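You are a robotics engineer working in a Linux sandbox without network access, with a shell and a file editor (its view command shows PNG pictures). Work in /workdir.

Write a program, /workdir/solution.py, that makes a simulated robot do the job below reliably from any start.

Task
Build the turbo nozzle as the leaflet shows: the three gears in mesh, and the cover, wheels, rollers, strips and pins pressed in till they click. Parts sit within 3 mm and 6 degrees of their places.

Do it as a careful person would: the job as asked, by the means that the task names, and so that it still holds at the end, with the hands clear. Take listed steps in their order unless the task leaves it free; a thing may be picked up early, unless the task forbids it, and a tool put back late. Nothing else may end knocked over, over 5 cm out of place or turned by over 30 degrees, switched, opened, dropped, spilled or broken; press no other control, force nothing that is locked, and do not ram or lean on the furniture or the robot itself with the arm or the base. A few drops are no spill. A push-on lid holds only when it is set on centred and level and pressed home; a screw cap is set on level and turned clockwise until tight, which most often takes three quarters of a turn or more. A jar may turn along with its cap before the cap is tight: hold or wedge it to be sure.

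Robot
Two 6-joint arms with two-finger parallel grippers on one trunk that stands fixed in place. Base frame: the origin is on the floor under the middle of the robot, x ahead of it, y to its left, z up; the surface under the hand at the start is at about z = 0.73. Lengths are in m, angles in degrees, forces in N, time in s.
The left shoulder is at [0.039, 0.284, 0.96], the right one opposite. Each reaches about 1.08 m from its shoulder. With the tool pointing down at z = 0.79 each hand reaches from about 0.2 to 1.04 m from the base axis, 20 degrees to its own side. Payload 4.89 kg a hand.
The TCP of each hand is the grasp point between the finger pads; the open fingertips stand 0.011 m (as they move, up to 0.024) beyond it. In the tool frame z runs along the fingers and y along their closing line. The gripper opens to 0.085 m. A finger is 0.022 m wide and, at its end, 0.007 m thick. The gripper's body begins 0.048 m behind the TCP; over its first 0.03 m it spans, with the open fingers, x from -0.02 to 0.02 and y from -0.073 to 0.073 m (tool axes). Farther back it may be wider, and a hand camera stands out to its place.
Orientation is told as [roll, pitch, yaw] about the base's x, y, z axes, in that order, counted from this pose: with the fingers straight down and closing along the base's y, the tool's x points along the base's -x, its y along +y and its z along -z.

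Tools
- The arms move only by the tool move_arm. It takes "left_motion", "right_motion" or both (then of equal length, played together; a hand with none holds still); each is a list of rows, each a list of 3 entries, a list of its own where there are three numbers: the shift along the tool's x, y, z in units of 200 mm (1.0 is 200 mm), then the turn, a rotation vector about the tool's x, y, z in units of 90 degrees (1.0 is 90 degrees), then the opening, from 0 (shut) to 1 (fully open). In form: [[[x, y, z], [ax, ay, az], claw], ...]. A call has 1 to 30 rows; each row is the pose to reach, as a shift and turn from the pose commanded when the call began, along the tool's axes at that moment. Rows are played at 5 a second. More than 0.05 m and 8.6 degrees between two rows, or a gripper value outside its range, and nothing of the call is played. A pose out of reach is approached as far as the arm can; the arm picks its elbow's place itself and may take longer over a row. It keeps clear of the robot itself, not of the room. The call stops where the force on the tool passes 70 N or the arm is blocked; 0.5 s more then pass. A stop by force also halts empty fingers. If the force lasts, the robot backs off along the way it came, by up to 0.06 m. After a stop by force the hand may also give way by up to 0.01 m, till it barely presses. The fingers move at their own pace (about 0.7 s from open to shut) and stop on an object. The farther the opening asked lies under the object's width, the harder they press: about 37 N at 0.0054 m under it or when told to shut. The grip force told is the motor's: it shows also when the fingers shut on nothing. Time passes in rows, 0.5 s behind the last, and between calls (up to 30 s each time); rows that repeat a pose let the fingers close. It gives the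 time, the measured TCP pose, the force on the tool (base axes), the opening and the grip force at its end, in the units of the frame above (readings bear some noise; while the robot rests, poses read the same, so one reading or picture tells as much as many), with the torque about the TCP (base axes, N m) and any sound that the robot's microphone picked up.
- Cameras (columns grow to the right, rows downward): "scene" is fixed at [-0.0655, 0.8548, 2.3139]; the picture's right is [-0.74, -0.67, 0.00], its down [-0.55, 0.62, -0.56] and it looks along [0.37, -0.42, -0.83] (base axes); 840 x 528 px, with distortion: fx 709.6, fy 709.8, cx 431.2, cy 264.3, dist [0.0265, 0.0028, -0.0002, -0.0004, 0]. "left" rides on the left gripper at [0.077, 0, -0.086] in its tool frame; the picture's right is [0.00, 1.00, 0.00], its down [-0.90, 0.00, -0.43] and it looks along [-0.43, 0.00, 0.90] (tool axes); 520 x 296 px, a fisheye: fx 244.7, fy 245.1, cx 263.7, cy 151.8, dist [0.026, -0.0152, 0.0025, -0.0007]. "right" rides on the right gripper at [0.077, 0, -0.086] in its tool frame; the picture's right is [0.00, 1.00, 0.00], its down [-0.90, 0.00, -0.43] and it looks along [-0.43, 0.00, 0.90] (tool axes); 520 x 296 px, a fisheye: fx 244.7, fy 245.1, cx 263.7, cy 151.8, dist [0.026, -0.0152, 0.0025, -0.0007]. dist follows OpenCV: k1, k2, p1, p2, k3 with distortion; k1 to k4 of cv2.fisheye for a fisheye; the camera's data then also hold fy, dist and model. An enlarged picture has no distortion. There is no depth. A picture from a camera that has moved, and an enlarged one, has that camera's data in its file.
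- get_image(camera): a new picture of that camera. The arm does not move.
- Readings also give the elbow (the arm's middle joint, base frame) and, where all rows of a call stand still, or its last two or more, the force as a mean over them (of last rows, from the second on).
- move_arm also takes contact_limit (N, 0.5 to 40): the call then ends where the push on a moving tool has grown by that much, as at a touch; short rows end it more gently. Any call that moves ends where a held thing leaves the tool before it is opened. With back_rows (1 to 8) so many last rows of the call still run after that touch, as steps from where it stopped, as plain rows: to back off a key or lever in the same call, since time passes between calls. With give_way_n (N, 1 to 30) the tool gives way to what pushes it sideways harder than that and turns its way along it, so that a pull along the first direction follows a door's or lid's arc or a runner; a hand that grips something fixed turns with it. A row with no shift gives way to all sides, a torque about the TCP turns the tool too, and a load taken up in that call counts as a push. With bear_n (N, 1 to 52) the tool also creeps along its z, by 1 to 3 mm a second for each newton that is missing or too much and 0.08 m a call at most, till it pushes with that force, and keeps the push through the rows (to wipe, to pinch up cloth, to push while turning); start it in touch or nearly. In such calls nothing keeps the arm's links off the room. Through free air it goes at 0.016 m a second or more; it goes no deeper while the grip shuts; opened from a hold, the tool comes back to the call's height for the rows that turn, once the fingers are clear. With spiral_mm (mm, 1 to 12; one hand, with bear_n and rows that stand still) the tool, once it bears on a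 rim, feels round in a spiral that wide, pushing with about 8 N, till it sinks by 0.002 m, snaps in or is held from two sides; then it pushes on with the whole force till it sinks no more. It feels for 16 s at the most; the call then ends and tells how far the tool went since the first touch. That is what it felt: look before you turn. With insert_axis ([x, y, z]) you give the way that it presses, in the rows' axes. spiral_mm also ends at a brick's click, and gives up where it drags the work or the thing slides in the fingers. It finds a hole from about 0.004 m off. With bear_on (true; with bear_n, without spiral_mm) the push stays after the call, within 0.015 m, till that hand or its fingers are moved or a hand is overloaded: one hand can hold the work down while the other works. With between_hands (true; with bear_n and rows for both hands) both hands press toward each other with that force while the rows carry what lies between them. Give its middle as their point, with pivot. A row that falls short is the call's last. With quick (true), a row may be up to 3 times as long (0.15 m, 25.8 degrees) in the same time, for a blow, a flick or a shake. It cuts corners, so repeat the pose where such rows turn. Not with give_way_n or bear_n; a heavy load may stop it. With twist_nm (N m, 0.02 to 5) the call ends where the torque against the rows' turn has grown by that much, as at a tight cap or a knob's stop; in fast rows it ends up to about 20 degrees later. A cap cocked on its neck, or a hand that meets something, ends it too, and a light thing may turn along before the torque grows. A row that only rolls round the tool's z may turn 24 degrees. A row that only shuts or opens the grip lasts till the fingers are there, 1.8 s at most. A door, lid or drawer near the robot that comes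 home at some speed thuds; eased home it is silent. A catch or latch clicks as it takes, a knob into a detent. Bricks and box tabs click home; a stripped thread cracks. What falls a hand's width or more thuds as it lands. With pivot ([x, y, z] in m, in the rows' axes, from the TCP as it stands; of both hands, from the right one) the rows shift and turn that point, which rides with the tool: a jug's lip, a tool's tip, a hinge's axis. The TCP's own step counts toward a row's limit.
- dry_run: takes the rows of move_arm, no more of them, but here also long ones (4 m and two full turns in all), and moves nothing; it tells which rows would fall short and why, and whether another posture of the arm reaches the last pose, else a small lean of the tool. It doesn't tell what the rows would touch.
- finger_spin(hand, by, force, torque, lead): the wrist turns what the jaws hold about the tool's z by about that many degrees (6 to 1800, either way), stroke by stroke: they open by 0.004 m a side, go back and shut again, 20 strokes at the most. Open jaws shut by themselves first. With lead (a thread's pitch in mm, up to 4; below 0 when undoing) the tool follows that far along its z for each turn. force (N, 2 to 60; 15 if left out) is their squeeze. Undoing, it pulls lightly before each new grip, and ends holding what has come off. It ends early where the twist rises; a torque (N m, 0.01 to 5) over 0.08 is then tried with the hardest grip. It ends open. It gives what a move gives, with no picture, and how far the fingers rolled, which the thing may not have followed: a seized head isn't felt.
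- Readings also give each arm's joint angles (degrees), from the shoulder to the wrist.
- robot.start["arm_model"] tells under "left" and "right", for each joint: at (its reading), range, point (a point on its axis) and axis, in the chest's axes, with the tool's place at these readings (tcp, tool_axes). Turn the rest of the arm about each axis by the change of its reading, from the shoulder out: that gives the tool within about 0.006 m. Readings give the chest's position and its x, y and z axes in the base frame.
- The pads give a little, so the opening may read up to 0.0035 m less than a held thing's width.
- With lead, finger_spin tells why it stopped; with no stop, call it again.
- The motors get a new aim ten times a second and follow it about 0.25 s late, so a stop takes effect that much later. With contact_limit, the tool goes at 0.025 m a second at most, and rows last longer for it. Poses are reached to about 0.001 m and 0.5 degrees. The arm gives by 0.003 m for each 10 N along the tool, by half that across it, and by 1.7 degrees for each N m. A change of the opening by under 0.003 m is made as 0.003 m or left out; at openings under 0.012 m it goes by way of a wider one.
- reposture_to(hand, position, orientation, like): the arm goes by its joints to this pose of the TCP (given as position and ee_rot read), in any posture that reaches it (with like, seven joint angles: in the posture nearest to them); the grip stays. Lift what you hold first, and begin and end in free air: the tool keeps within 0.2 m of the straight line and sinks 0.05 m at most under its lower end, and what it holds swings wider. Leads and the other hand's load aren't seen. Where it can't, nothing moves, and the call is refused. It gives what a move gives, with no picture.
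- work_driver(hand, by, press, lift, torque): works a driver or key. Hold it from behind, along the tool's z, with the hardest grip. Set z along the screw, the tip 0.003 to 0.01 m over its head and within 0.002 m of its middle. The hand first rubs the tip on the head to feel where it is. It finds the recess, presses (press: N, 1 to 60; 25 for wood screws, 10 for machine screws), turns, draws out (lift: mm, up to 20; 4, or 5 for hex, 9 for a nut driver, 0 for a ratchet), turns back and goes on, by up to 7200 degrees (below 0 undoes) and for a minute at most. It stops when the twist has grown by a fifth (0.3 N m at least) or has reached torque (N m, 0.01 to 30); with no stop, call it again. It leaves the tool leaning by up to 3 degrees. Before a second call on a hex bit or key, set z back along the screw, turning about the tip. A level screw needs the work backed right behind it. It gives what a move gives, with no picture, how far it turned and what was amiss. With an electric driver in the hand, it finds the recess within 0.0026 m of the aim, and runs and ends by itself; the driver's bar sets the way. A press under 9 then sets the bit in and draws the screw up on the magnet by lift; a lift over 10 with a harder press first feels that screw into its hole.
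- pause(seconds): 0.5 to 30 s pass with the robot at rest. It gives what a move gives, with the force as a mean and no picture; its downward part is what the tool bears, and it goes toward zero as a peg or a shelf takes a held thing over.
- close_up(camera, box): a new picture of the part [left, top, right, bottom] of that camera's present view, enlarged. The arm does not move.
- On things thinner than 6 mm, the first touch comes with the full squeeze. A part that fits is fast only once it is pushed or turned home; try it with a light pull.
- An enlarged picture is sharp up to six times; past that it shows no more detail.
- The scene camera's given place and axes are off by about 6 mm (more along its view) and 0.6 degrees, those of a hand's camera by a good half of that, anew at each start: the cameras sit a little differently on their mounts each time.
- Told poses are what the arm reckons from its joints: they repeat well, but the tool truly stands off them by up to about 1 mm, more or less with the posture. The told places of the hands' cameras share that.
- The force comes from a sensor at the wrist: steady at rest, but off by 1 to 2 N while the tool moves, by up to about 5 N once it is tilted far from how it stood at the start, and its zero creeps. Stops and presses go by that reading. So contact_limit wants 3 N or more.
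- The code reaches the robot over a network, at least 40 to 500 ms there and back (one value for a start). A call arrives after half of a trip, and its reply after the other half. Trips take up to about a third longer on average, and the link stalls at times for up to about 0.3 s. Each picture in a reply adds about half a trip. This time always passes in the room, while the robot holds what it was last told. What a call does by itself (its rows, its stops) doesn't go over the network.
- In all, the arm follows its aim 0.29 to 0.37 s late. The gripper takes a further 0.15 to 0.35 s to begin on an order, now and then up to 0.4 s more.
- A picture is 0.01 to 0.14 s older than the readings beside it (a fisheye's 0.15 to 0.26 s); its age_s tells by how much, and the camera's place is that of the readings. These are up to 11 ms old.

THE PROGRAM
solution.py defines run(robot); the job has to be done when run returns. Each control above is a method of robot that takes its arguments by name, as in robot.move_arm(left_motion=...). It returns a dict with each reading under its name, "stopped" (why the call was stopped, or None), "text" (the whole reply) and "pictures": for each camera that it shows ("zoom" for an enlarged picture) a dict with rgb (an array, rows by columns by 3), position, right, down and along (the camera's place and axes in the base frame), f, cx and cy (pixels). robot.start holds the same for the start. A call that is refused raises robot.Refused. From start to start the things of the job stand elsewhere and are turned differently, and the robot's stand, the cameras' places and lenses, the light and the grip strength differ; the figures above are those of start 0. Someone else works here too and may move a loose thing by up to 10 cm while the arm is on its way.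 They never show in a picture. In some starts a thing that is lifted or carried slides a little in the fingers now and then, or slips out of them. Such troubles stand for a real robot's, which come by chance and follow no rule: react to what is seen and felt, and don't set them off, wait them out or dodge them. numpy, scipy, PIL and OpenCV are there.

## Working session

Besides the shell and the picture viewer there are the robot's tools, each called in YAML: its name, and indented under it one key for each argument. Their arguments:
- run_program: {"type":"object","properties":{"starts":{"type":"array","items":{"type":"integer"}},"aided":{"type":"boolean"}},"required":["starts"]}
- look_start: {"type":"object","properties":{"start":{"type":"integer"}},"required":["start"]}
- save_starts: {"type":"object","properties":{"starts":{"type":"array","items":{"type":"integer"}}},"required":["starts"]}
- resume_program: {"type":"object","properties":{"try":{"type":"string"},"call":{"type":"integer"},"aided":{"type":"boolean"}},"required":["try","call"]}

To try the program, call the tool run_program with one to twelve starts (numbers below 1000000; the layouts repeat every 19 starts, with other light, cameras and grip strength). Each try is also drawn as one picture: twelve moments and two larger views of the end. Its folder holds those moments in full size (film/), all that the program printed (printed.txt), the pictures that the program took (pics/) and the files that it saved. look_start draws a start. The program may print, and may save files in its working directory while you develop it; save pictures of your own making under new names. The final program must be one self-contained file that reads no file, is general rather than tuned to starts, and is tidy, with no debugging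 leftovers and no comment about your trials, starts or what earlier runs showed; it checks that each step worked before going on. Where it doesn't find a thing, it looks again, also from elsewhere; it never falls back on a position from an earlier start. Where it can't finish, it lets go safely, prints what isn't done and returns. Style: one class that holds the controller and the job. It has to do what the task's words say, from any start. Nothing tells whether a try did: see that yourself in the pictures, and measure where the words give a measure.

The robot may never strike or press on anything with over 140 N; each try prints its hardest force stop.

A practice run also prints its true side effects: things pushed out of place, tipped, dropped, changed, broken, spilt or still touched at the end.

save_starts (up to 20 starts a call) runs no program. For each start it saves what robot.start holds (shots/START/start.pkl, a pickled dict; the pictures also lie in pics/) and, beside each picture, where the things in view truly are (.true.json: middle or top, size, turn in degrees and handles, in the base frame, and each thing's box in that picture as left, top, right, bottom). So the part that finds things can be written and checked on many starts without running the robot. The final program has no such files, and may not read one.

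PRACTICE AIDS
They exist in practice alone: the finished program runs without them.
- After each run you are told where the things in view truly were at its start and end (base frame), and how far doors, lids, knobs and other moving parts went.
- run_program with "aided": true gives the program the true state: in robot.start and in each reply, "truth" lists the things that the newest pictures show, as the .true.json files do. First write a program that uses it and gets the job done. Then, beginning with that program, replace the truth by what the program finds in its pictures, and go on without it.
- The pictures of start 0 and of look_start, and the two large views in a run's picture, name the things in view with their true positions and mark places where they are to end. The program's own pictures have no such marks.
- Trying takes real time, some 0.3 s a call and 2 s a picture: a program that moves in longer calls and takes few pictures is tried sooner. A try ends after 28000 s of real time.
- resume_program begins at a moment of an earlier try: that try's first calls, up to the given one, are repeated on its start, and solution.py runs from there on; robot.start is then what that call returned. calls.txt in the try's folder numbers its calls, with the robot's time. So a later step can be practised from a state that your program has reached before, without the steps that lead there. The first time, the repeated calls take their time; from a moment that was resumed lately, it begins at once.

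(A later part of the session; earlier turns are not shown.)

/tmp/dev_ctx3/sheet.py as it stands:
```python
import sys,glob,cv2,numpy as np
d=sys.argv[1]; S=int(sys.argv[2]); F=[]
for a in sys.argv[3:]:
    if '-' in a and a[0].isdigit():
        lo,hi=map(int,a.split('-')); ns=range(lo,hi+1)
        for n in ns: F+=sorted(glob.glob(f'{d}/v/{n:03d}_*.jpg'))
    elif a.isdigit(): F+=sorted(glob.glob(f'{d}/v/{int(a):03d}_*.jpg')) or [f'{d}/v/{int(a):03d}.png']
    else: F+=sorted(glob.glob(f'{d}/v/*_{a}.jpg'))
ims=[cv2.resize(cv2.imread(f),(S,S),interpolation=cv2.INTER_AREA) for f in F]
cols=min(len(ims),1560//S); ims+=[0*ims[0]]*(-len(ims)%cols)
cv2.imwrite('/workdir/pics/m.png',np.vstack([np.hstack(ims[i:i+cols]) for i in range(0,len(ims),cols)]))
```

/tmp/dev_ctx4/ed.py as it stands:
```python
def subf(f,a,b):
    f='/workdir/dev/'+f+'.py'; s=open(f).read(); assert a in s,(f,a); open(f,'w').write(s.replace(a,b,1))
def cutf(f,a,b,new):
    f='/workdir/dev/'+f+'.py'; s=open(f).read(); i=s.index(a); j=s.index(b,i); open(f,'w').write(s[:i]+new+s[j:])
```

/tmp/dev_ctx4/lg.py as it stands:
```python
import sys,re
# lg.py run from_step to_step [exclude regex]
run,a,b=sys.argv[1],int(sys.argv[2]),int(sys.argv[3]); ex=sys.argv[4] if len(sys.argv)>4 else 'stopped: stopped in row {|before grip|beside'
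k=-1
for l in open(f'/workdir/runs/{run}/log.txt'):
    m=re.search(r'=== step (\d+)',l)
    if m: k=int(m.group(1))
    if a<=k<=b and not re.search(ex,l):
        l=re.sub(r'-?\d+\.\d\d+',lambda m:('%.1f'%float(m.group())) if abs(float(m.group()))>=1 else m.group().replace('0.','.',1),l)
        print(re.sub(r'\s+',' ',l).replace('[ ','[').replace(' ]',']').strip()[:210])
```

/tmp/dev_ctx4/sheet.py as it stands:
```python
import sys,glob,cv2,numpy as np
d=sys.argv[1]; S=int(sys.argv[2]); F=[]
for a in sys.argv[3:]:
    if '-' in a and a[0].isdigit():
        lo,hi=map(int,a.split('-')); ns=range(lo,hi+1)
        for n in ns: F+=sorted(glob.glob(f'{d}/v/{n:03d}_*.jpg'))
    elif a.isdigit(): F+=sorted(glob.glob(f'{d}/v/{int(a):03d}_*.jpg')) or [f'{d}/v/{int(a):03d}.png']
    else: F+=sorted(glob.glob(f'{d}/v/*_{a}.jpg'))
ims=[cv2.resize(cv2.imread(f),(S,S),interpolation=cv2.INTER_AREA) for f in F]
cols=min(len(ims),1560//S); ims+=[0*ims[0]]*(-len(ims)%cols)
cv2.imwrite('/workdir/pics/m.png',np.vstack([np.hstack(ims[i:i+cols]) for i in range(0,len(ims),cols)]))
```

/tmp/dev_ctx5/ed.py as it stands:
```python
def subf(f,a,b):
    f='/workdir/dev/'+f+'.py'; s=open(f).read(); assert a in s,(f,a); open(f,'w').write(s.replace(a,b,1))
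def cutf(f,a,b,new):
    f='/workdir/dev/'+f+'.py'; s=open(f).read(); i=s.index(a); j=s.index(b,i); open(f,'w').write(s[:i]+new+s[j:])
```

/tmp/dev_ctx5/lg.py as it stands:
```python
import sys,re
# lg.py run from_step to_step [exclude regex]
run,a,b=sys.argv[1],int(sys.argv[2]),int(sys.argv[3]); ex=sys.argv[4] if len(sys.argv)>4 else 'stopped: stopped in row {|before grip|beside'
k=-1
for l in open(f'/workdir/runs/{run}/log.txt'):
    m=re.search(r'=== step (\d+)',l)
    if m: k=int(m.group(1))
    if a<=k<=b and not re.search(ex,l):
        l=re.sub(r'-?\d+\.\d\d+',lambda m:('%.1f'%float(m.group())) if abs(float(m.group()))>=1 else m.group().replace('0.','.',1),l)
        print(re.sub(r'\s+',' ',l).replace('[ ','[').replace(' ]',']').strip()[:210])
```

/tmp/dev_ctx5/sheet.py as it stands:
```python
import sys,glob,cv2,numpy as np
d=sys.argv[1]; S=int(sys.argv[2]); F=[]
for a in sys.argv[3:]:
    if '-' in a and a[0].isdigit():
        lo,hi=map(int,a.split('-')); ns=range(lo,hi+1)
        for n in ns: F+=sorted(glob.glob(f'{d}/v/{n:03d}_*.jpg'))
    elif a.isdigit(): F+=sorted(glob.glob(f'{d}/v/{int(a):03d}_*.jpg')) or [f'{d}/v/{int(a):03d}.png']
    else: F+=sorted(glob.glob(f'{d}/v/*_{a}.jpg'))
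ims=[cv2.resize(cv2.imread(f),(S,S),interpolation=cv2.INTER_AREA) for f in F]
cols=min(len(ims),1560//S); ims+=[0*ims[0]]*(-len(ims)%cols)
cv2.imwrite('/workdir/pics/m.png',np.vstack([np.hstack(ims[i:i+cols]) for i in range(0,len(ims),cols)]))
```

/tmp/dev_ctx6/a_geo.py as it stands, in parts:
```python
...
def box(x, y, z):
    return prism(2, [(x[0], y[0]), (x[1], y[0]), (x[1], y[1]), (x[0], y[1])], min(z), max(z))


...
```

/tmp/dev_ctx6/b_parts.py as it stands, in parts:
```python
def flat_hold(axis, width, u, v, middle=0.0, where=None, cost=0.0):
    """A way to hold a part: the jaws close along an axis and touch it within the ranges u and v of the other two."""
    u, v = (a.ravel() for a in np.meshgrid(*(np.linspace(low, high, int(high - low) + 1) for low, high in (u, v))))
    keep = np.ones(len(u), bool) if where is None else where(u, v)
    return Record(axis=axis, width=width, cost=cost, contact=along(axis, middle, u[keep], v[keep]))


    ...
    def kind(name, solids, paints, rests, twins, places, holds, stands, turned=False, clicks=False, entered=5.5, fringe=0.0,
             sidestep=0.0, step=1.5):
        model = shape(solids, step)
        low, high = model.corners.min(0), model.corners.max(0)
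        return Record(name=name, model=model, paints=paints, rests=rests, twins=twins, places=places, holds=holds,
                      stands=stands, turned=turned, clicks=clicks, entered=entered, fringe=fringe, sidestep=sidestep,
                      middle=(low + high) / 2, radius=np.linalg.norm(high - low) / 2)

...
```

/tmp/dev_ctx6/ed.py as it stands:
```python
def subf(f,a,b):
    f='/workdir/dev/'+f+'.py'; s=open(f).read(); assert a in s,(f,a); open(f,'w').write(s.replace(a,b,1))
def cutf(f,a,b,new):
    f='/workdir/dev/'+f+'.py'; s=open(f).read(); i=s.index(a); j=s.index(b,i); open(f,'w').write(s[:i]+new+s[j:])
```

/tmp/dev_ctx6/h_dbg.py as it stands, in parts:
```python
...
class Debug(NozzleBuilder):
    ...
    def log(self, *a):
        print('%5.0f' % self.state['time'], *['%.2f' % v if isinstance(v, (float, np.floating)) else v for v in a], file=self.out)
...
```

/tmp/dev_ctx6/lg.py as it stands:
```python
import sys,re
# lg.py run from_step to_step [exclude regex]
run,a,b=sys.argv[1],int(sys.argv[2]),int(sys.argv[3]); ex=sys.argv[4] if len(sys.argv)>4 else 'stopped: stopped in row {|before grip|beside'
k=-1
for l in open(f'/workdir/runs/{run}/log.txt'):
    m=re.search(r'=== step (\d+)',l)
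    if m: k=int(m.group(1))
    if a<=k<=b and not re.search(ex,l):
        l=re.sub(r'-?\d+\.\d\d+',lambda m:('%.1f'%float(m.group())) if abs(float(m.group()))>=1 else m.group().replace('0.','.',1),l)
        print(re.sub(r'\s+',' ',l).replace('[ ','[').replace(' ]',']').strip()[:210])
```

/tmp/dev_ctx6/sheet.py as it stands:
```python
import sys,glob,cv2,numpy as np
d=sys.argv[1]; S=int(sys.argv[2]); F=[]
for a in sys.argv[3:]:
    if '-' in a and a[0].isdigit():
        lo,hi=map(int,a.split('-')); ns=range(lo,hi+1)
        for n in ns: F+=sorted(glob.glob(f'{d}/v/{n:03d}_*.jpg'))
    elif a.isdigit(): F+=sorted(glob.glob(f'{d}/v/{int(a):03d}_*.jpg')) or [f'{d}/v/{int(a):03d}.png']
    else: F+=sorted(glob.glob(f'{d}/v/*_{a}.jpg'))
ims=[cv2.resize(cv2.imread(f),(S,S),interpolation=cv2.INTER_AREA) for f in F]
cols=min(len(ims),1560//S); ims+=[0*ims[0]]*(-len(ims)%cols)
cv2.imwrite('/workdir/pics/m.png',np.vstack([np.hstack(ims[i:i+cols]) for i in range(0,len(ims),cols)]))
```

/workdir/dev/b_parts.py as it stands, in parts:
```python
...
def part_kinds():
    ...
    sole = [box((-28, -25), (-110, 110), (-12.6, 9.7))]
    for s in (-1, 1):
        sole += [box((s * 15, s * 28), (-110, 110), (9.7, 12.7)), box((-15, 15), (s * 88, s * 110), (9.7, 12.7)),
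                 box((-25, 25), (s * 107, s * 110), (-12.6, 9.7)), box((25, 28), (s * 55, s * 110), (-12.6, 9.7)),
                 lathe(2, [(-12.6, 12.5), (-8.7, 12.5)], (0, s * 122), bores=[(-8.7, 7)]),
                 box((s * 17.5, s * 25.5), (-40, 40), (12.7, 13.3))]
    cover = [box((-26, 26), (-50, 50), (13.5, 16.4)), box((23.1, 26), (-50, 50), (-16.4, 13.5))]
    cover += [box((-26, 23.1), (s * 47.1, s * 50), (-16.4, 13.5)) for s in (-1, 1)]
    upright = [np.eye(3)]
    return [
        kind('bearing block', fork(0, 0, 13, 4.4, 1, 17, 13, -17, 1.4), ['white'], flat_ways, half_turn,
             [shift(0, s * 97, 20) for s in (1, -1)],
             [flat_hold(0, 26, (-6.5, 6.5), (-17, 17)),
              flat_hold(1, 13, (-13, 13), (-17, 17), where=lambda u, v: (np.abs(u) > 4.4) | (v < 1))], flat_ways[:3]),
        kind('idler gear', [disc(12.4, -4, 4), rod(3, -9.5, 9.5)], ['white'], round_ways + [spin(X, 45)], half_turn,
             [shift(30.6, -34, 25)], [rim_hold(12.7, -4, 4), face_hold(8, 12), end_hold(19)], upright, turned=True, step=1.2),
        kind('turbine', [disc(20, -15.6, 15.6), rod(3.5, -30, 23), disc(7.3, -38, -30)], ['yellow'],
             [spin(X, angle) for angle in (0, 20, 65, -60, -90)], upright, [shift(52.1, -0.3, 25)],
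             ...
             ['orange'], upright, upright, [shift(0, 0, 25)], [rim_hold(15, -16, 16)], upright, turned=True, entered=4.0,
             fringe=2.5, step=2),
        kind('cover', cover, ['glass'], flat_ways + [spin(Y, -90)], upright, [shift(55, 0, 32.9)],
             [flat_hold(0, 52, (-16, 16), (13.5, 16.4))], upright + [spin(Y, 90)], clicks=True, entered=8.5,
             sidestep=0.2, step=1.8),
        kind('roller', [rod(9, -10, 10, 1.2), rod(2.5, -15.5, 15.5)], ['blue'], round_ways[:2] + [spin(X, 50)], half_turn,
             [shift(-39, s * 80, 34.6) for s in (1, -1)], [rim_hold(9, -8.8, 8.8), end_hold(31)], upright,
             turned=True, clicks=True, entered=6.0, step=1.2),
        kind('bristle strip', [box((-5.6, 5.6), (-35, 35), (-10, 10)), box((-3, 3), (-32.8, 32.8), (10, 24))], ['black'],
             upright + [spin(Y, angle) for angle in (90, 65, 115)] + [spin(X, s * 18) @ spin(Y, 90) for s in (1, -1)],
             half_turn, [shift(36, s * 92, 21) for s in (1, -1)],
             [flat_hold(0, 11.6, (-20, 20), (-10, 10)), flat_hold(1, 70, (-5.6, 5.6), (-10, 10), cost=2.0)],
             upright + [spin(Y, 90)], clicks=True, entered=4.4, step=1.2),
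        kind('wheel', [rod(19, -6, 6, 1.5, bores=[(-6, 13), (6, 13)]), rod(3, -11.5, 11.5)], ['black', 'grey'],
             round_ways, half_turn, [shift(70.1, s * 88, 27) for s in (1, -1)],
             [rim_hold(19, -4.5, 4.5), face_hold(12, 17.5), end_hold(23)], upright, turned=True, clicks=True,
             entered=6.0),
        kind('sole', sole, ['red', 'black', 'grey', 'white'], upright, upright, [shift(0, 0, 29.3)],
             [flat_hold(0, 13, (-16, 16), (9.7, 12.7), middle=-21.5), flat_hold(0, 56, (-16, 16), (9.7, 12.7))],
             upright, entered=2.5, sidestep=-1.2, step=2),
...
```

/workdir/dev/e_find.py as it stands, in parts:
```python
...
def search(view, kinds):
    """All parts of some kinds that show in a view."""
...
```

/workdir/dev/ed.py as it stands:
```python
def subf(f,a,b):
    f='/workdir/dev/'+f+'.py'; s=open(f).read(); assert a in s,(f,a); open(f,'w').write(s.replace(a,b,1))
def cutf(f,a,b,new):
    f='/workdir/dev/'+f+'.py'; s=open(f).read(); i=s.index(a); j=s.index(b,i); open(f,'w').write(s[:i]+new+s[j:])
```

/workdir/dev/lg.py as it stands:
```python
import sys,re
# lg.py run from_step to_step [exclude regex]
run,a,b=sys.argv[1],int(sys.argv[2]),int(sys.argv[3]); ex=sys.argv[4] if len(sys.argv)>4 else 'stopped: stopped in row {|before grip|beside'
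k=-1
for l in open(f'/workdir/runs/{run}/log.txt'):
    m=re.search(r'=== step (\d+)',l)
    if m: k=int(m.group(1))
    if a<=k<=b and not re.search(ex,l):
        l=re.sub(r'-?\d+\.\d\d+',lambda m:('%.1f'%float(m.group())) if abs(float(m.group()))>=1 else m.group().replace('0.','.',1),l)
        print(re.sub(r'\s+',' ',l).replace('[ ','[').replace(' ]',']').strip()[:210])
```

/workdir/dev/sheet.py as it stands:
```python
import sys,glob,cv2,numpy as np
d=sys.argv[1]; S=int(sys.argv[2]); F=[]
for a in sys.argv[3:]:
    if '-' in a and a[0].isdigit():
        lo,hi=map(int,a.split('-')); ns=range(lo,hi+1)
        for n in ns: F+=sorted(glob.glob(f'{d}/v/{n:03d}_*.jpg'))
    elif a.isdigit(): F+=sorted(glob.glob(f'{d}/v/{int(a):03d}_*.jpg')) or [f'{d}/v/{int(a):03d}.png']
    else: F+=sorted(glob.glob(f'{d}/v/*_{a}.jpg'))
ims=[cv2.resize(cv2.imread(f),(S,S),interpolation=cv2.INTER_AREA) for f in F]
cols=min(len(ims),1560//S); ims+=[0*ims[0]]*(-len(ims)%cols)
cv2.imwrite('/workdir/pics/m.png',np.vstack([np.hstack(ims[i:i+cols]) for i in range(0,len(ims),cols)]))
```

```bash
cd /workdir; cat > /tmp/e.py <<'E'
exec(open('/workdir/dev/ed.py').read())
subf('b_parts',"""        kind('bristle strip', [box((-5.6, 5.6), (-35, 35), (-10, 10)), box((-3, 3), (-32.8, 32.8), (10, 24))], ['black'],
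""","""        kind('bristle strip', strip, ['black'],
""")
subf('b_parts',"""    upright = [np.eye(3)]
""","""    strip = [box((-5.9, 5.9), (-34.75, 34.75), (-10, 9.1)), box((-3.15, 3.15), (-33.25, 33.25), (9.1, 24))]
    upright = [np.eye(3)]
""")
subf('b_parts',"[flat_hold(0, 11.6, (-20, 20), (-10, 10)), flat_hold(1, 70, (-5.6, 5.6), (-10, 10), cost=2.0)]","[flat_hold(0, 12, (-20, 20), (-10, 9.5)), flat_hold(1, 70, (-5.6, 5.6), (-10, 9.5), cost=2.0)]")
E
python3 /tmp/e.py; cat > dev/t37.py <<'E'
import re,glob,sys,numpy as np,collections
np.set_printoptions(precision=2,suppress=True,linewidth=200)
D=collections.defaultdict(list)
for f in sorted(glob.glob('runs/%s*/log.txt'%sys.argv[1])):
    L=open(f).read().split('\n'); kind=None
    for i,l in enumerate(L):
        m=re.search(r'inspect .* -> (.*?) \[',l)
        if m: kind=m[1]; ins=[float(x) for x in l.split(']')[-1].split()[:4]]
        if 'before grip' in l and i+3<len(L):
            h=[x for x in L[i:i+5] if 'in hand' in x]
            if not h: continue
            vec=lambda x:[float(a) for a in re.search(r'\[(.*?)\]',x)[1].split()]
            D[kind].append(ins+vec(l)+[float(l.split(']')[1].split()[0])]+vec(h[0])+[float(h[0].split(']')[1].split()[0])])
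for k,v in D.items():
    v=np.array(v); print(k,len(v)); 
    for n,f in (('med',np.median),('sd ',np.std),('min',np.min)):
        r=f(v,0); print('  ',n,'insp',r[:4],'pre',r[4:11],'hand',r[11:])
E
python3 dev/t37.py 027
```

```text
bearing block 26
   med insp [ 1.12  0.77  0.64 -0.08] pre [-0.12  0.07 -0.07  0.11  0.14 -0.04  0.85] hand [ 0.08  0.06 -0.14  0.18  0.21  0.08  0.86]
   sd  insp [0.11 0.06 0.14 0.38] pre [0.34 0.43 0.44 0.54 0.31 0.26 0.03] hand [0.33 0.18 0.31 0.71 0.59 0.33 0.05]
   min insp [ 0.92  0.63  0.45 -1.  ] pre [-0.84 -0.61 -0.6  -0.68 -0.6  -0.98  0.78] hand [-0.68 -0.29 -0.83 -1.12 -1.24 -0.57  0.73]
idler gear 12
   med insp [0.93 0.62 0.67 0.17] pre [-0.11 -0.19  0.2   0.05  0.33 -0.21  0.81] hand [ 0.    0.17 -0.19  0.24  0.   -0.26  0.81]
   sd  insp [0.07 0.05 0.15 0.74] pre [0.36 0.57 0.3  0.36 0.77 0.33 0.03] hand [0.28 0.23 0.99 0.42 0.14 0.38 0.05]
   min insp [ 0.77  0.49  0.36 -0.68] pre [-0.82 -1.5  -0.3  -0.62 -1.4  -0.69  0.74] hand [-0.51 -0.23 -1.9  -0.76 -0.51 -0.8   0.75]
turbine 12
   med insp [1.   0.66 0.69 0.63] pre [ 0.21  0.08 -0.51  0.03  0.    0.21  0.77] hand [ 0.07 -0.12 -0.21 -0.2   0.    0.15  0.73]
   sd  insp [0.05 0.03 0.05 1.03] pre [0.43 0.29 0.34 0.2  0.12 0.22 0.05] hand [0.22 0.1  0.31 0.33 0.   0.24 0.06]
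   min insp [ 0.91  0.61  0.55 -0.59] pre [-1.05 -0.52 -1.23 -0.32 -0.4  -0.4   0.7 ] hand [-0.17 -0.21 -0.73 -0.82  0.   -0.38  0.65]
brush roll 12
   med insp [1.02 0.68 0.64 1.46] pre [-0.67 -0.44 -0.02 -0.14 -0.01  0.03  0.59] hand [ 0.11 -0.06 -0.22  0.   -0.58  0.05  0.57]
   sd  insp [0.04 0.03 0.06 0.91] pre [0.62 0.49 0.13 0.4  0.09 0.19 0.02] hand [0.08 0.13 0.34 0.01 0.52 0.12 0.02]
   min insp [ 0.91  0.59  0.51 -0.81] pre [-2.33 -1.33 -0.12 -1.4  -0.27 -0.21  0.58] hand [-0.06 -0.3  -0.71 -0.01 -1.02 -0.18  0.52]
cover 14
   med insp [ 1.24  0.79  0.9  -1.35] pre [-0.39  0.11  0.07 -0.12  0.07 -0.06  0.81] hand [ 0.14 -0.12  0.27  0.1   0.15  0.04  0.82]
   sd  insp [0.04 0.04 0.03 0.94] pre [0.32 0.39 0.33 0.92 0.71 0.13 0.04] hand [0.24 0.13 0.33 0.32 0.54 0.16 0.03]
   min insp [ 1.13  0.68  0.83 -2.39] pre [-0.95 -0.68 -0.38 -1.17 -1.03 -0.27  0.76] hand [-0.41 -0.27 -0.55 -0.39 -0.41 -0.26  0.76]
roller 24
   med insp [1.03 0.7  0.66 0.24] pre [-0.17  0.01  0.03 -0.01  0.   -0.06  0.81] hand [-0.14  0.07  0.11  0.    0.09  0.12  0.81]
   sd  insp [0.05 0.05 0.02 1.27] pre [0.33 0.34 0.27 0.17 0.09 0.22 0.05] hand [0.22 0.12 0.35 0.   0.12 0.21 0.06]
   min insp [ 0.91  0.61  0.61 -1.12] pre [-0.7  -0.73 -0.45 -0.37 -0.19 -0.51  0.71] hand [-0.51 -0.13 -0.38 -0.01 -0.1  -0.26  0.68]
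bristle strip 69
   med insp [ 1.05  0.63  0.85 -0.79] pre [-0.16  0.34  0.12  0.49 -0.35 -0.05  0.66] hand [-0.25 -0.09  0.68  0.03 -0.08 -0.03  0.69]
   sd  insp [0.08 0.05 0.09 0.64] pre [0.62 0.77 0.34 0.99 0.98 0.69 0.07] hand [0.44 0.18 1.06 0.53 1.53 0.28 0.07]
   min insp [ 0.91  0.56  0.59 -1.94] pre [-1.54 -2.83 -1.17 -2.46 -2.45 -4.33  0.5 ] hand [-2.71 -0.39 -0.46 -0.94 -3.44 -0.52  0.49]
wheel 37
   med insp [1.17 0.75 0.88 0.26] pre [-0.14 -0.06  0.12 -0.03  0.    0.    0.81] hand [-0.09  0.04  0.12  0.01  0.    0.02  0.83]
   sd  insp [0.06 0.04 0.07 0.81] pre [0.36 0.27 0.43 0.15 0.2  0.08 0.05] hand [0.23 0.12 0.3  0.54 0.21 0.14 0.06]
   min insp [ 1.03  0.66  0.69 -1.14] pre [-0.81 -0.45 -0.85 -0.49 -0.44 -0.22  0.59] hand [-0.49 -0.22 -0.37 -0.86 -0.77 -0.4   0.69]
sole 13
   med insp [1.12 0.83 0.57 0.41] pre [-0.43  0.61  0.13 -0.09 -0.24  0.    0.83] hand [ 0.05 -0.03  0.14  0.15 -0.15 -0.09  0.78]
   sd  insp [0.04 0.03 0.05 0.29] pre [0.66 0.38 0.15 0.37 0.24 0.04 0.02] hand [0.24 0.15 0.25 0.25 0.38 0.17 0.03]
   min insp [ 1.06  0.79  0.49 -0.12] pre [-1.32 -0.33 -0.22 -0.45 -0.77 -0.09  0.79] hand [-0.33 -0.31 -0.49 -0.36 -0.73 -0.34  0.73]
lock pin 36
   med insp [1.17 0.78 0.8  0.16] pre [-0.37  0.14  0.23  0.07  0.   -0.02  0.82] hand [ 0.01  0.06  0.19  0.   -0.04 -0.08  0.83]
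   sd  insp [0.06 0.05 0.05 0.57] pre [0.39 0.47 0.5  0.3  0.4  0.22 0.04] hand [0.26 0.19 0.34 0.23 0.3  0.33 0.04]
   min insp [ 1.01  0.65  0.67 -0.96] pre [-1.26 -1.   -0.91 -0.53 -1.12 -0.32  0.69] hand [-0.53 -0.36 -0.69 -0.34 -1.15 -0.93  0.73]
```

```bash
cd /workdir; python3 dev/lg.py 027_start101 4 5 'stopped|housing here|heard' | cut -c1-170; python3 dev/lg.py 027_start165 4 5 'stopped|housing here|in hand' | cut -c1-170;  python3 dev/lg.py 027_start176 14 15 'stopped|housing here|push 32|push 24' | cut -c1-170
```

```text
230 === step 4 brush roll call 117 real 658 cpu 49
241 inspect brush roll -> brush roll [179.2 270.1 17.2] [.01 -0. 1.] .97 .67 .60 1.9 pic 46
241 plan left final c2.8 w30 7/ 0> 11/ 7 open 42 37 to [0. 0. 25.] tip [0. 3.4 3.0] pic 46
249 before grip [-.76 -.06 -.11 0.2 0. -.16] .59 171
254 gripped 30 30.1 33.2 [-.83 .62 .91] [.18 -.42 -.08 .16 0.1 .08]
256 in hand [.14 .15 -.19 0. -.88 -.13] .57 150 pic 48
262 in hand [-.05 -.01 0. 0. .22 -.01] .64 177 pic 49
268 touch [.25 -.67 8.1 .13 -.25 -.17] F [0.3 0. 2.6] at [-13. 69.] w 30.1
270 leaned [.05 -.77 7.8 .13 -.25 .03] F [-0.5 -0.1 6.7] at [2. 55.] w 30.1
275 wiggled [-.15 -.27 7.8 .03 -.16 -.05] F [0.6 -0.3 5.1] at [-11. 67.] w 30.1
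277 eased [-.35 -.17 8.9 -.48 .03 -.03] F [0.6 -0.3 1.7] at [-10. 39.] w 30.1
279 lifted [-.25 -.17 31.9 -.47 -.07 .06] F [-0.2 -0.3 -0.6] at w 30.1
279 slip? [.32 -.15 -.19 -.01 4.7 -.16] .63 vs .55
279 in hand [-.48 -.15 -.87 0. 1.1 .28] .55 183 pic 50
285 touch [-.14 -.71 6.2 .29 .13 -.14] F [0.3 0.1 2.5] at [-17. -5.] w 30.1
287 leaned [.26 -.81 6.2 .19 .03 -.16] F [-0.3 0. 7.4] at [-3. 36.] w 30.1
292 wiggled [.26 -.71 6.2 .09 .13 -.14] F [-0.3 -0.4 6.] at [-12. 41.] w 30.1
294 eased [.36 -.21 7.3 -.21 .13 -.14] F [0.4 -0.2 2.1] at [-35. 26.] w 30.1
296 lifted [.56 -.51 31.8 -.21 .13 -.14] F [0. 0. 0.2] at w 30.1
296 slip? [0.7 .02 .62 -.03 4.6 -.35] .63 vs .54
296 in hand [.13 -.22 -.46 -0. .85 -.22] .54 185 pic 51
301 touch [-.41 -.44 17.9 -.04 .04 .07] F [-0. 0.2 0.1] at w 30.1
303 short [0.3 0. -7.4 -0.7 -.21 .08]
303 leaned [-.11 -.44 10.5 -.73 -.18 .15] F [0.5 0.7 3.8] at [-21. -82.] w 30.1
308 short [-0. 0.6 -5.8 0.2 0.1 .01]
308 wiggled [-.11 .16 4.7 -.53 -.07 .16] F [0.7 -0.2 4.7] at [-19. -52.] w 30.1
310 eased [-.71 .06 5.5 -.24 .03 .17] F [1. -0.4 1.9] at [-30. -5.] w 30.1
312 lifted [-1.1 .06 32.0 -.04 .04 .07] F [0.1 -0.3 -0.1] at w 30.1
312 in hand [.66 .36 2.3 -.01 -3.5 .13] .59 176 pic 52
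319 touch [.17 -.07 -1.4 0.4 .02 .18] F [-0.3 0.3 3.5] at [-12. 32.] w 30.1
322 seated [0.9 .06 -1.1 .01 0. -.01] .68 195 off 1.5 pic 53
322 === step 5 cover call 156 real 998 cpu 60
330 inspect cover -> cover [-60.8 216.9 11.2] [.11 -.14 .98] 1.2 .78 .93 -1.6 pic 55
336 way round [.89 .02]
336 plan left final c0.6 w52 -10/ 6> 0/ 0 open 64 59 to [55. 0. 32.9] tip [0. 0. 10.9] pic 57
340 before grip [-.15 .24 .54 1.1 .69 -.06] .81 143
345 gripped 52 52.1 32.9 [-1.2 0.6 .68] [-.17 .38 .28 .04 .17 .15]
347 in hand [.03 -.27 .53 .29 .34 .06] .77 152 pic 59
354 in hand [-.21 .05 .46 -.28 1. -.39] .78 157 pic 60
361 touch [.23 .21 2.2 .09 .06 .03] F [0.5 -0.1 1.1] at w 52.1
363 push 24 [.23 -.59 .61 .19 .16 .03] F [-3.5 2.1 18.5] at [-11. 7.] w 52.1
365 eased [.23 -.49 .61 .09 .16 .03] F [-0.2 0.2 3.9] at [-16. 22.] w 52.1
367 seated [-.01 .07 .26 -0. -0.2 .35] .83 143 off .55 clicked pic 61
254 === step 4 brush roll call 115 real 682 cpu 50
261 inspect brush roll -> brush roll [180.4 269.2 15.6] [-0. .02 1.] .91 .59 .64 -.40 pic 46
261 plan left final c2.9 w30 8/ 0> 11/ 7 open 42 37 to [0. 0. 25.] tip [0. 3.4 3.0] pic 46
270 before grip [-2.3 -1.3 .31 -1.4 0. .59] .59 173
276 gripped 30 30.0 29.9 [.19 -0.1 1.0] [.13 .23 -.78 -.18 0. -.11]
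292 touch [0.6 -0.3 6.8 -.01 .15 .16] F [0.4 0.2 2.8] at [-12. 76.] w 30.0
294 leaned [0.3 -.11 6.4 -.01 .25 -.03] F [-0.3 0. 6.6] at [-12. 58.] w 30.0
300 wiggled [-0.1 -.11 6.5 -.11 .15 .06] F [0.5 0.3 5.3] at [-12. 47.] w 30.0
302 eased [-0.1 .49 7.2 -.51 .34 .18] F [0.6 0.3 1.3] at w 30.0
304 lifted [0.2 .09 31.9 -.71 .34 .18] F [0.3 0.3 -0.8] at w 30.0
304 slip? [-.19 0.1 .68 -.01 4.7 -.21] .63 vs .55
312 touch [.27 -.24 6.3 .52 -.27 -.24] F [0. -0.3 2.3] at [10. 24.] w 30.0
314 leaned [.57 -.24 6.1 .42 -.27 -.34] F [-1.1 -0.3 7.5] at [3. 50.] w 30.0
319 wiggled [.07 -.34 6.2 .32 -.27 -.34] F [0.4 0.3 5.8] at [-9. 38.] w 30.0
321 eased [-.03 .16 7.1 .02 -.17 -.23] F [0.5 0.3 2.3] at [-20. 6.] w 30.0
324 lifted [-.13 .16 32.1 -.18 -.17 -.23] F [-0.2 -0.1 0.1] at w 30.0
329 touch [.12 -.52 13.4 -.14 .03 .13] F [-0.2 0.3 0.6] at w 30.0
332 short [-0.5 0.8 -4.4 -0.8 -.11 0.2]
332 leaned [-.38 .28 9.0 -.94 -.08 .33] F [0.4 1.1 4.6] at [0. -95.] w 29.7
337 wiggled [-.08 .28 6.0 -.54 .13 .23] F [0.3 0.4 5.9] at [-12. -66.] w 29.7
339 eased [-.08 .28 7.3 .15 .23 .23] F [0.2 0.4 2.] at [1. -23.] w 29.7
342 lifted [-.48 .68 31.9 .15 .23 .23] F [0.2 0.2 -0.3] at w 29.7
350 touch [-.23 -.58 -.94 0.1 .09 .01] F [-0.9 -0.3 4.3] at [-13. 66.] w 29.7
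353 seated [.82 -.28 -1.2 -.04 -0. -.03] .65 194 off 1.6 pic 53
353 === step 5 cover call 153 real 1048 cpu 61
362 inspect cover -> cover [20.8 383.0 13.1] [.16 .11 .98] 1.2 .77 .85 -1.0 pic 55
371 way round [.91 .01]
371 plan left final c1.0 w52 11/ 9> 0/ 0 open 64 59 to [55. 0. 32.9] tip [0. 0. 10.9] pic 57
376 before grip [-.71 .53 .11 -.84 .02 -.01] .78 145
382 gripped 52 52.1 29.7 [.38 .27 2.5] [.53 .04 .36 .14 .14 -.15]
403 touch [.53 -.18 1.5 -.09 0.1 .18] F [-0.3 -0. 0.5] at w 52.1
405 heard: snap
405 push 24 [.23 -.18 .02 -.19 -0.1 .18] F [-5.5 1.5 18.3] at [4. -3.] w 52.1
407 eased [.23 -.18 .02 -.19 -0.1 .18] F [-1.9 0.7 4.1] at [51. -17.] w 52.1
410 seated [-.07 0.1 .31 -.04 -.29 .19] .81 143 off .55 clicked pic 61
797 === step 14 lock pin call 407 real 2206 cpu 129
804 inspect lock pin -> lock pin [-99.8 -191.7 -4.9] [-0. -1. -.01] 1.2 .79 .78 -.96 pic 137
804 plan right VIA c7.0 w18 -45/ 0> 45/ 0 open 30 25 to [-150. -127. -4.2] tip [0. -.99 -.24] pic 137
812 before grip [-.41 -.09 1.7 .27 .05 -.01] .80 152
817 gripped 17.6 17.9 29.3 [-.98 -.94 -.36] [-.43 -.06 -.16 -.11 -.25 -.23]
818 in hand [.12 .06 .27 -.34 -.35 -0.] .86 118 pic 139
829 in hand [-.02 -.03 .03 -0. .24 -.02] .82 118 pic 140
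832 touch [.27 .01 -.07 -.15 0. .17] [0.1 -0.7 1.2]
841 inspect lock pin -> lock pin [-149.8 -127.0 -3.4] [-.29 -0. .96] 1.2 .82 .80 .83 pic 142
841 plan right final c7.2 w18 -53/ 0> 38/ 0 open 30 25 to [0. -122. 29.9] tip [0. .08 -.64] pic 142
851 before grip [-.48 .91 .13 -.13 0. -0.2] .82 106
855 gripped 17.6 17.7 30.0 [-.13 .08 -.33] [.14 .25 -.25 .02 .06 0.]
857 in hand [0.2 -.02 .05 0. -.61 -.12] .84 78 pic 144
867 in hand [.11 .21 .08 -.17 -.51 -0.] .82 88 pic 145
871 touch [-.05 -.41 12.0 .01 .06 .15] F [0.6 -0. 0.4] at w 17.7
889 felt [-2.2 3.3 2.0 .81 .53 .93] F [1. -0.2 7.5] at [-18. -27.] w 17.7
894 push 40 [-1.6 4.2 -1.5 2.0 .23 1.2] F [-4.6 -9.5 38.6] at [-5. -5.] w 17.7
896 eased [-1.8 4.7 -1.1 .91 .37 0.9] F [2.7 -9.3 8.7] at [-13. -5.] w 17.7
899 lifted [-3.0 8.6 30.6 1.1 .68 1.1] F [1. -0.1 0.] at w 17.7
899 in hand [0.7 .13 2.6 -.26 -.76 0.] .79 92 pic 146
904 touch [-.25 .31 10.6 .15 -.07 -.09] F [-0.6 0. -0.2] at w 17.7
910 push 40 [.45 .31 1.4 1.7 -.27 .32] F [-7.8 4. 39.] at [-6. -9.] w 17.7
912 eased [.45 .71 1.9 .45 -.14 .05] F [-0.5 3.7 7.9] at [5. -16.] w 17.7
914 lifted [-.55 .21 30.6 .15 -.07 .01] F [-1.3 1.2 -0.7] at w 17.7
914 in hand [.18 .04 1.1 0.1 -.24 0.] .81 92 pic 147
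919 touch [.26 -.66 12.5 -.08 -.17 .03] F [1. -1.2 1.3] at w 17.7
925 felt [.36 2.9 3.7 1.6 .15 .89] F [0.5 -0.6 7.9] at [-15. -21.] w 17.7
931 push 40 [1.1 2.3 2.3 2.7 .02 1.1] F [-5.5 -1.3 39.3] at [-8. -8.] w 17.7
933 eased [.96 3.0 2.9 1.5 .07 .83] F [1.8 -1. 9.1] at [-12. -18.] w 17.7
935 lifted [.46 3.1 30.9 1.5 .15 .89] F [0.8 -0.8 0.8] at w 17.7
935 in hand [-.09 .02 .17 .21 -.18 -0.] .82 92 pic 148
940 touch [.06 .46 12.1 -.05 -.22 .01] F [0.4 0.3 1.7] at [-39. -65.] w 17.7
945 felt [-.73 2.0 3.7 1.6 .41 .22] F [-0.1 0.1 7.1] at [-1. -23.] w 17.7
951 push 40 [-.14 1.5 1.9 2.8 .27 0.5] F [-6.9 0.1 38.8] at [-7. -7.] w 17.7
953 eased [-.23 2.1 2.6 1.6 .25 .09] F [1. -0.3 7.9] at [4. -9.] w 17.7
955 lifted [-.93 2.3 31.2 1.6 .41 .22] F [0.2 -0.3 -0.2] at w 17.7
955 in hand [-0. .08 -.15 0.2 -.04 -.01] .79 91 pic 149
960 touch [.45 .21 12.2 0.1 -.04 -.13] F [-0.1 0.3 0.9] at w 17.7
968 felt [1.1 2.9 4.6 1.6 -.28 -.72] F [-0.6 0.1 7.5] at [10. -21.] w 17.7
974 push 40 [1.6 2.4 2.1 2.8 -0.5 -.42] F [-6.5 -1.1 38.6] at [-5. -3.] w 17.7
976 eased [1.7 3.0 2.5 1.7 -.35 -.69] F [0.8 -0.4 8.3] at [-2. -3.] w 17.7
978 lifted [1.4 3.4 31.3 1.5 -0.2 -.66] F [-0.2 0.6 -0.2] at w 17.7
978 in hand [-.36 .01 -.04 -0.1 -.15 0.] .79 93 pic 150
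983 touch [-.26 1. 9.7 .15 -.33 .14] F [0.1 0.5 1.5] at w 17.7
988 push 40 [.24 0. 2.0 1.6 -.43 .07] F [-7.1 3.2 38.6] at [-6. -4.] w 17.7
990 eased [.44 0.5 2.5 .15 -.18 -.23] F [-1.3 1.1 8.6] at [-7. -6.] w 17.7
992 lifted [.24 0.5 31.6 -.05 -.17 -.23] F [0.6 0.1 -0.4] at w 17.7
992 in hand [.38 -.01 .12 0.1 .11 -0.] .80 91 pic 151
997 touch [0.1 -0.2 12.6 -.05 -.12 .15] F [-0.1 0.1 1.9] at [-0. -63.] w 17.7
1007 felt [-0.6 2.9 3.1 1.6 -.26 -.32] F [-0.7 -0.7 8.2] at [9. -30.] w 17.7
1013 push 40 [0.2 2.2 2.1 2.8 -.67 -.05] F [-7.6 -0.9 39.6] at [-3. -10.] w 17.7
1015 eased [0.2 2.8 2.7 1.7 -.34 -.39] F [-0.3 -1.1 9.1] at [10. -15.] w 17.7
1017 lifted [-.39 3.4 31.5 1.6 -.34 -.38] F [-0.4 0.3 0.] at w 17.7
1018 LAY ASIDE [-150.0 -157.0 -3.9]
1029 in hand [-.17 -.36 .08 -.02 -.08 .41] .76 91 pic 152
1032 touch [-.03 .46 .62 0.2 .04 -.16] [-0.8 -0.1 0.6]
1042 inspect lock pin -> lock pin [-149.3 -157.9 -3.9] [.03 -0. 1.] 1.2 .81 .79 .30 pic 154
1042 plan right final c8.2 w18 -38/ 0> 52/ 0 open 30 25 to [0. -122. 29.9] tip [0. 1.3 2.2] pic 154
1051 before grip [-.37 .69 .54 0.2 -0. -0.2] .84 137
1056 gripped 17.6 17.7 29.8 [.29 -1.1 -.61] [-.35 .07 -.05 0.2 -.01 .03]
1057 in hand [.25 .04 -.08 -0. -.04 .23] .80 99 pic 156
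1067 in hand [.09 .42 -.34 -.06 -0.1 0.] .85 100 pic 157
1072 touch [-.09 .37 8.3 -.33 .14 .02] F [-0.5 -0.2 -2.3] at w 17.7
1074 heard: snap
1076 eased [.11 .37 .44 .07 .01 .06] F [-1.1 -0.1 5.6] at [5. 19.] w 17.7
1078 seated [-.04 -.12 1.7 -.44 .13 .01] .79 137 off 1.8 clicked pic 158
1078 === step 15 None call 527 real 3587 cpu 142
```

```bash
cd /workdir; for r in 61 129 176; do grep -B5 -A4 LOST runs/027_start$r/log.txt | grep -v stopped | cut -c1-170; echo; done
```

```text
  332 plan left final c0.3 w52  -2/ 2>  0/ 0 open 64 59 to [55.   0.  32.9] tip [ 0.   0.  10.9] pic 54
  337 before grip [-0.23  0.48  0.26  1.46  0.53 -0.09] 0.77 144
  344 gripped 52 52.10 32.50 [-0.07  0.34  1.56] [-0.1   0.35  0.48 -0.02 -0.08  0.02]
  345 in hand [ 0.21 -0.25 -0.55  0.27 -0.41 -0.1 ] 0.84 136 pic 56
  350 LOST cover [  8.07 266.83 116.4 ] 0.00
  356 scan [  8.07 266.83] [('cover', [19.0, 260.0, 15.0], 1.37)] pic 57
  363 inspect cover -> cover [ 19.78 259.8   14.35] [-0.02  0.01  1.  ] 1.24 0.79 0.90 -1.96 pic 59
  372 way round [0.93 0.  ]
  372 plan left final c0.9 w52  15/ 1> 15/ 0 open 64 59 to [55.   0.  32.9] tip [ 0.    0.64 12.58] pic 61
--
  559 plan right final c2.4 w12  -1/ 1>  0/ 0 open 24 16 to [36. 92. 21.] tip [0.  0.  3.5] pic 84
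  566 before grip [ 0.36  0.63 -0.09  0.83 -0.73 -0.18] 0.76 171
  572 gripped 11.60 12.10 32.30 [ 0.25 -0.39  0.15] [ 0.03  0.02  0.06  0.17 -0.02 -0.17]
  574 in hand [-0.34 -0.19  0.52 -0.6   0.3   0.09] 0.73 202 pic 86
  578 LOST bristle strip [-148.37 -205.97  104.78] 0.00
  584 scan [-148.37 -205.97] [('bristle strip', [-13.0, -209.0, 5.0], 1.25), ('bristle strip', [-173.0, -237.0, -3.0], 1.31)] pic 87
  594 inspect bristle strip -> bristle strip [-173.93 -236.97   -2.65] [-0.01 -0.    1.  ] 1.14 0.70 0.89 0.17 pic 89
  594 plan right final c3.1 w12  15/ 1> 15/ 0 open 24 16 to [36. 92. 21.] tip [ 0.   -4.15  3.89] pic 89
  602 before grip [-0.14  0.19 -0.18 -0.92  0.13 -0.26] 0.79 197

  370 way round [0.86 0.46]
  370 plan left final c0.4 w52   0/ 0>  0/ 0 open 64 59 to [55.   0.  32.9] tip [ 0.   0.  10.9] pic 60
  375 before grip [-0.08  0.06  0.26  0.28  0.08  0.06] 0.83 143
  381 gripped 52 52.00 37.70 [-0.03  0.02  0.72] [ 0.27 -0.39  0.23  0.13  0.2  -0.07]
  384 LOST cover [-53.67 295.37  65.61] 0.00
  392 scan [-53.67 295.37] [('cover', [-60.0, 294.0, 15.0], 1.3)] pic 62
  399 inspect cover -> cover [-59.07 295.31  14.56] [-0.01  0.01  1.  ] 1.23 0.78 0.90 -1.63 pic 64
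  408 way round [0.72 0.21]
  408 plan left final c0.4 w52   1/ 0>  0/ 0 open 64 59 to [55.   0.  32.9] tip [ 0.   0.  10.9] pic 66
--
  872 plan right final c8.4 w13   7/ 0>  8/ 0 open 25 20 to [ 0.   0.  29.3] tip [-21.5    2.98  10.88] pic 125
  880 before grip [-0.59  0.57  0.15 -0.09 -0.28 -0.01] 0.85 373
  886 gripped 13 13.10 37.60 [ 0.04  0.55 -0.47] [0.17 0.64 0.1  0.05 0.01 0.31]
  888 in hand [-0.18 -0.03  0.2   0.25 -0.09 -0.28] 0.79 298 pic 127
  892 LOST sole [  86.08 -135.74  114.11] 0.00
  899 scan [  86.08 -135.74] [('sole', [140.0, -201.0, 13.0], 1.19)] pic 128
  906 inspect sole -> sole [ 139.64 -200.73   12.63] [0. 0. 1.] 1.12 0.81 0.61 0.66 pic 130
  912 way round [0.76 0.62]
  912 plan right VIA c11.9 w13  30/ 0> 30/ 0 open 25 20 to [-140.  -200.    -0.4] tip [-21.5   -5.55  13.59] pic 131

  271 plan left final c0.7 w52  -9/ 8>  0/ 0 open 64 59 to [55.   0.  32.9] tip [ 0.   0.  10.9] pic 54
  275 before grip [-0.16 -0.57 -0.04 -0.09  0.12  0.05] 0.77 143
  280 gripped 52 52.00 29.60 [0.31 0.18 0.04] [ 0.26  0.53  0.35 -0.13  0.06 -0.14]
  281 in hand [-0.04 -0.06  0.29 -0.09 -0.13 -0.17] 0.78 142 pic 56
  285 LOST cover [-28.65 111.78 117.31] 0.00
  292 scan [-28.65 111.78] [('cover', [-57.0, 157.0, 16.0], 0.82)] pic 57
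  301 inspect cover -> cover [-57.41 154.74  24.9 ] [ 0.07 -0.2   0.98] 1.18 0.73 0.91 1.36 pic 59
  308 way round [0.78 0.18]
  308 plan left final c0.7 w52   5/ 4> 15/ 0 open 64 59 to [55.   0.  32.9] tip [ 0.    0.64 12.58] pic 61
--
  524 in hand [-0.77 -0.1   2.41 -0.16  2.44 -0.32] 0.68 238 pic 93
  524 housing here [-0.06  0.77 -0.09  0.04 -0.01 -0.06] 0.64 913
  524 NOT CLEAR with this hold
  526 LAY ASIDE [-190.04 -339.89   -2.44]
  530 LOST bristle strip [ -58.74 -196.58  101.88] 0.00
  535 scan [ -58.74 -196.58] [('bristle strip', [-39.0, -176.0, 9.0], 1.26)] pic 94
  543 inspect bristle strip -> bristle strip [ -39.5  -176.53    9.52] [-0.01 -0.    1.  ] 0.93 0.63 0.59 0.31 pic 96
  543    beside lock pin -> lock pin [-100.18 -191.77   -3.81] 1.07
  543 plan right final c2.5 w12  -1/ 1>  0/ 0 open 24 16 to [ 36. -92.  21.] tip [0.  0.  3.5] pic 96
```

```bash
cd /workdir; for f in runs/027*/log.txt runs/020*/log.txt; do awk -v n=$(basename $(dirname $f)) '/=== step 4/{p=1} /=== step 5/{p=0} p&&/plan.*final/{sub(/.*w30/,""); sub(/open.*tip/,""); sub(/pic.*/,""); s=$0} p&&/ touch/&&s{sub(/.*touch/,""); print n, s, $0; s=""} p&&/seated/{sub(/.*seated/,"      seated"); print}' $f; done | tr -s ' ' | paste - - | cut -c1-220; python3 dev/sheet.py runs/027_start101 760 49 52
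```

```text
027_start101 7/ 0> 11/ 7 [0. 3.42 2.99] [ 0.25 -0.67 8.12 0.13 -0.25 -0.17] F [0.3 0. 2.6] at [-13. 69.] w 30.1	 seated [ 0.9 0.06 -1.15 0.01 0. -0.01] 0.68 195 off 1.47 pic 53
027_start102 8/ 0> 8/ 8 [ 0. 0. -3.5] [ 0.13 0.16 -1.21 -0.16 -0.12 -0.09] F [-0.1 1.1 1.5] at w 29.5	 seated [-0.16 -0.26 -1.01 -0.05 -0. -0.1 ] 0.67 182 off 1.13 pic 55
027_start103 -1/ 0>-11/ 7 [0. 3.42 2.99] [ 0.35 0.37 -0.41 0.08 0.02 -0.15] F [-0.3 0.2 2.5] at [ 20. -19.] w 29.6	 seated [-0.07 0.02 -0.7 -0.11 -0. -0.16] 0.64 176 off 0.93 pic 50
027_start123 7/ 0> 11/ 7 [0. 3.42 2.99] [-0.14 0.14 -1.2 -0.63 -0.23 -0.09] F [0.2 1.6 3.5] at [ -6. -138.] w 29.2	 seated [-0.28 -0.21 -1.38 -0.3 -0. -0.03] 0.69 178 off 1.96 pic 50
027_start129 7/ 0> 11/ 7 [0. 3.42 2.99] [-0.03 0.15 13.32 -0.21 -0.07 -0.2 ] F [0.2 0.8 0.6] at w 29.7	 seated [ 0.46 -0.44 -0.27 0.06 -0. -0.06] 0.63 182 off 0.73 pic 56
027_start132 8/ 0> 11/ 7 [0. 3.42 2.99] [ 0.29 0.08 -0.54 -0.35 -0.01 0.17] F [-0.3 0.8 2.8] at [ 10. -84.] w 29.9	 seated [ 0.56 -0.35 -1.13 -0.23 0. 0.18] 0.62 182 off 1.60 pic 50
027_start144 5/ 0> 11/ 7 [0. 3.42 2.99] [ 0.27 0.1 -0.5 -0.42 0.01 0.05] F [-0.1 0.6 3.3] at [ -8. -89.] w 29.3	 seated [ 0.4 -0.22 -1.51 -0.37 0. 0.05] 0.70 181 off 2.20 pic 55
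027_start151 8/ 0> 11/ 8 [ 0. 3.42 -2.99] [-0.22 0.26 -0.76 -0.04 -0.13 -0.25] F [-0.2 0.8 2.1] at [ 14. -99.] w 29.9	 seated [ 0.38 0.27 -1.17 -0.08 -0. -0.15] 0.65 187 off 1.49 pic 56
027_start165 8/ 0> 11/ 7 [0. 3.42 2.99] [ 0.6 -0.3 6.84 -0.01 0.15 0.16] F [0.4 0.2 2.8] at [-12. 76.] w 30.0	 seated [ 0.82 -0.28 -1.2 -0.04 -0. -0.03] 0.65 194 off 1.57 pic 53
027_start173 8/ 0> 11/ 7 [0. 3.42 2.99] [ 0.27 0.04 -0.82 -0.31 -0.19 -0.18] F [-0.1 0.5 3.2] at [ -12. -106.] w 30.0	 seated [ 0.52 -0.17 -0.79 0. 0. -0.02] 0.65 179 off 0.98 pic 50
027_start176 7/ 0> 11/ 7 [0. 3.42 2.99] [ 0.32 -0.09 -0.96 -0.51 0. -0.06] F [-0.7 0. 3.5] at [ 7. -111.] w 29.7	 seated [-0.2 0.12 -1.34 -0.24 0. 0.09] 0.64 184 off 1.80 pic 50
027_start61 1/ 0>-11/ 7 [0. 3.42 2.99] [ 0.07 0.35 -1.41 0.3 -0.02 -0.05] F [0.4 0.9 2.7] at [-14. -37.] w 29.1	 seated [-0.32 -0.04 -0.85 0.11 -0. -0.06] 0.68 173 off 1.13 pic 50
020_start38 6/ 0> 11/ 8 [ 0. 3.42 -2.99] [-0.14 -0.13 -0.14 -0.82 -0.01 0.28] F [0.3 1.6 4.4] at [ 12. -119.] w 29.2	 seated [-0.38 -0.1 0.31 0.18 0. 0.13] 0.63 179 off 0.88 pic 64
020_start46 -1/ 0>-11/ 7 [0. 3.42 2.99] [-0.04 0.65 -1.15 0.01 -0.19 -0.24] F [-0. 0.5 1.6] at [28. 38.] w 29.6	 seated [-0.15 0.22 -1.37 0.22 -0. 0.07] 0.72 198 off 1.77 pic 50
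020_start47 8/ 0> 11/ 8 [ 0. 3.42 -2.99] [ 0.34 -0.41 -0.77 -0.52 0.09 -0.1 ] F [-0.4 -0.2 2.8] at [ 29. -66.] w 29.3	 seated [-0.17 0.09 -0.82 0.02 -0. 0.03] 0.61 180 off 0.87 pic 50
020_start48 8/ 0> 11/ 8 [ 0. 3.42 -2.99] [ 0.03 -0.26 -0.61 -0.12 -0.08 -0.26] F [-0.7 -0.4 2.5] at [ 39. -48.] w 29.9	 seated [ 0.56 -0.01 -1.33 -0.18 -0. -0.2 ] 0.65 193 off 1.89 pic 50
020_start49 5/ 0> 11/ 7 [0. 3.42 2.99] [ 0.08 0.17 -1.03 -0.57 -0.03 -0.1 ] F [-0.9 0.6 2.6] at [ 43. -128.] w 29.5	 seated [-0.19 -0.05 -1.13 -0.3 -0. -0.18] 0.64 178 off 1.68 pic 62
020_start50 -9/ 0>-11/ 7 [ 0. -1.03 7.84] [ 0.08 0.08 -0.49 0.05 -0.13 -0.28] F [-0.2 0.4 3.3] at [ 2. 25.] w 29.2	 seated [-0.04 0.02 -0.93 -0.11 -0. -0.19] 0.63 192 off 1.18 pic 55
020_start51 8/ 0> 11/ 7 [0. 3.42 2.99] [-0.04 -0.17 -0.81 -0.35 -0.11 -0.01] F [-0.4 0.7 2.1] at [ 29. -169.] w 29.9	 seated [ 0.23 -0.11 -1.23 -0.11 0. 0.04] 0.70 192 off 1.44 pic 68
020_start52 8/ 0> 11/ 7 [0. 3.42 2.99] [ 0.1 -0.21 -0.49 -0.57 -0.1 0.1 ] F [-0. 1.2 2.7] at [ -13. -127.] w 29.9	 seated [ 0.37 -0.24 -1.36 -0.38 -0. -0. ] 0.68 177 off 2.09 pic 50
020_start53 7/ 0> 11/ 7 [0. 3.42 2.99] [ 0.6 -0.1 -1.44 -0.41 -0.01 0.02] F [0. 0.6 2.2] at [ -3. -101.] w 29.1	 seated [ 0.59 -0.2 -1.41 -0.34 -0. -0.03] 0.69 180 off 2.12 pic 50
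020_start54 16/15> 11/ 8 [ 0. -2.66 -2.78] [ 0.24 -0.33 21.7 0.19 0.1 -0.25] F [ 0.2 -0.3 -0.2] at w 29.7	020_start54 -8/ 0>-11/ 7 [ 0. -1.03 7.84] [ 0.14 -0.16 -1.11 -0.08 -0.1 -0.15] F [-0.8 0.9 3.3] at [ 22. -59.] w 2
 seated [ 0.08 -0. -0.47 0.14 -0.02 -0.08] 0.60 169 off 0.72 pic 62	 seated [ 0.23 -0.18 -0.93 0.06 0. -0.11] 0.71 451 off 1.05 pic 64
020_start55 7/ 0> 11/ 8 [ 0. 3.42 -2.99] [-0.15 0.25 12.59 0.15 -0.09 -0.19] F [-1.5 1. -0.9] at w 29.9	 seated [ 0.92 0.03 -1.17 0.02 0. 0.01] 0.67 178 off 1.53 pic 53
020_start56 7/ 0> 11/ 8 [ 0. 3.42 -2.99] [ 0.47 -0.52 0.17 -0.53 -0.03 0.15] F [-0.3 0.4 3.7] at [ -3. -81.] w 30.0	 seated [ 0.43 -0.05 -0.91 0. 0. 0.24] 0.65 177 off 1.26 pic 50
```

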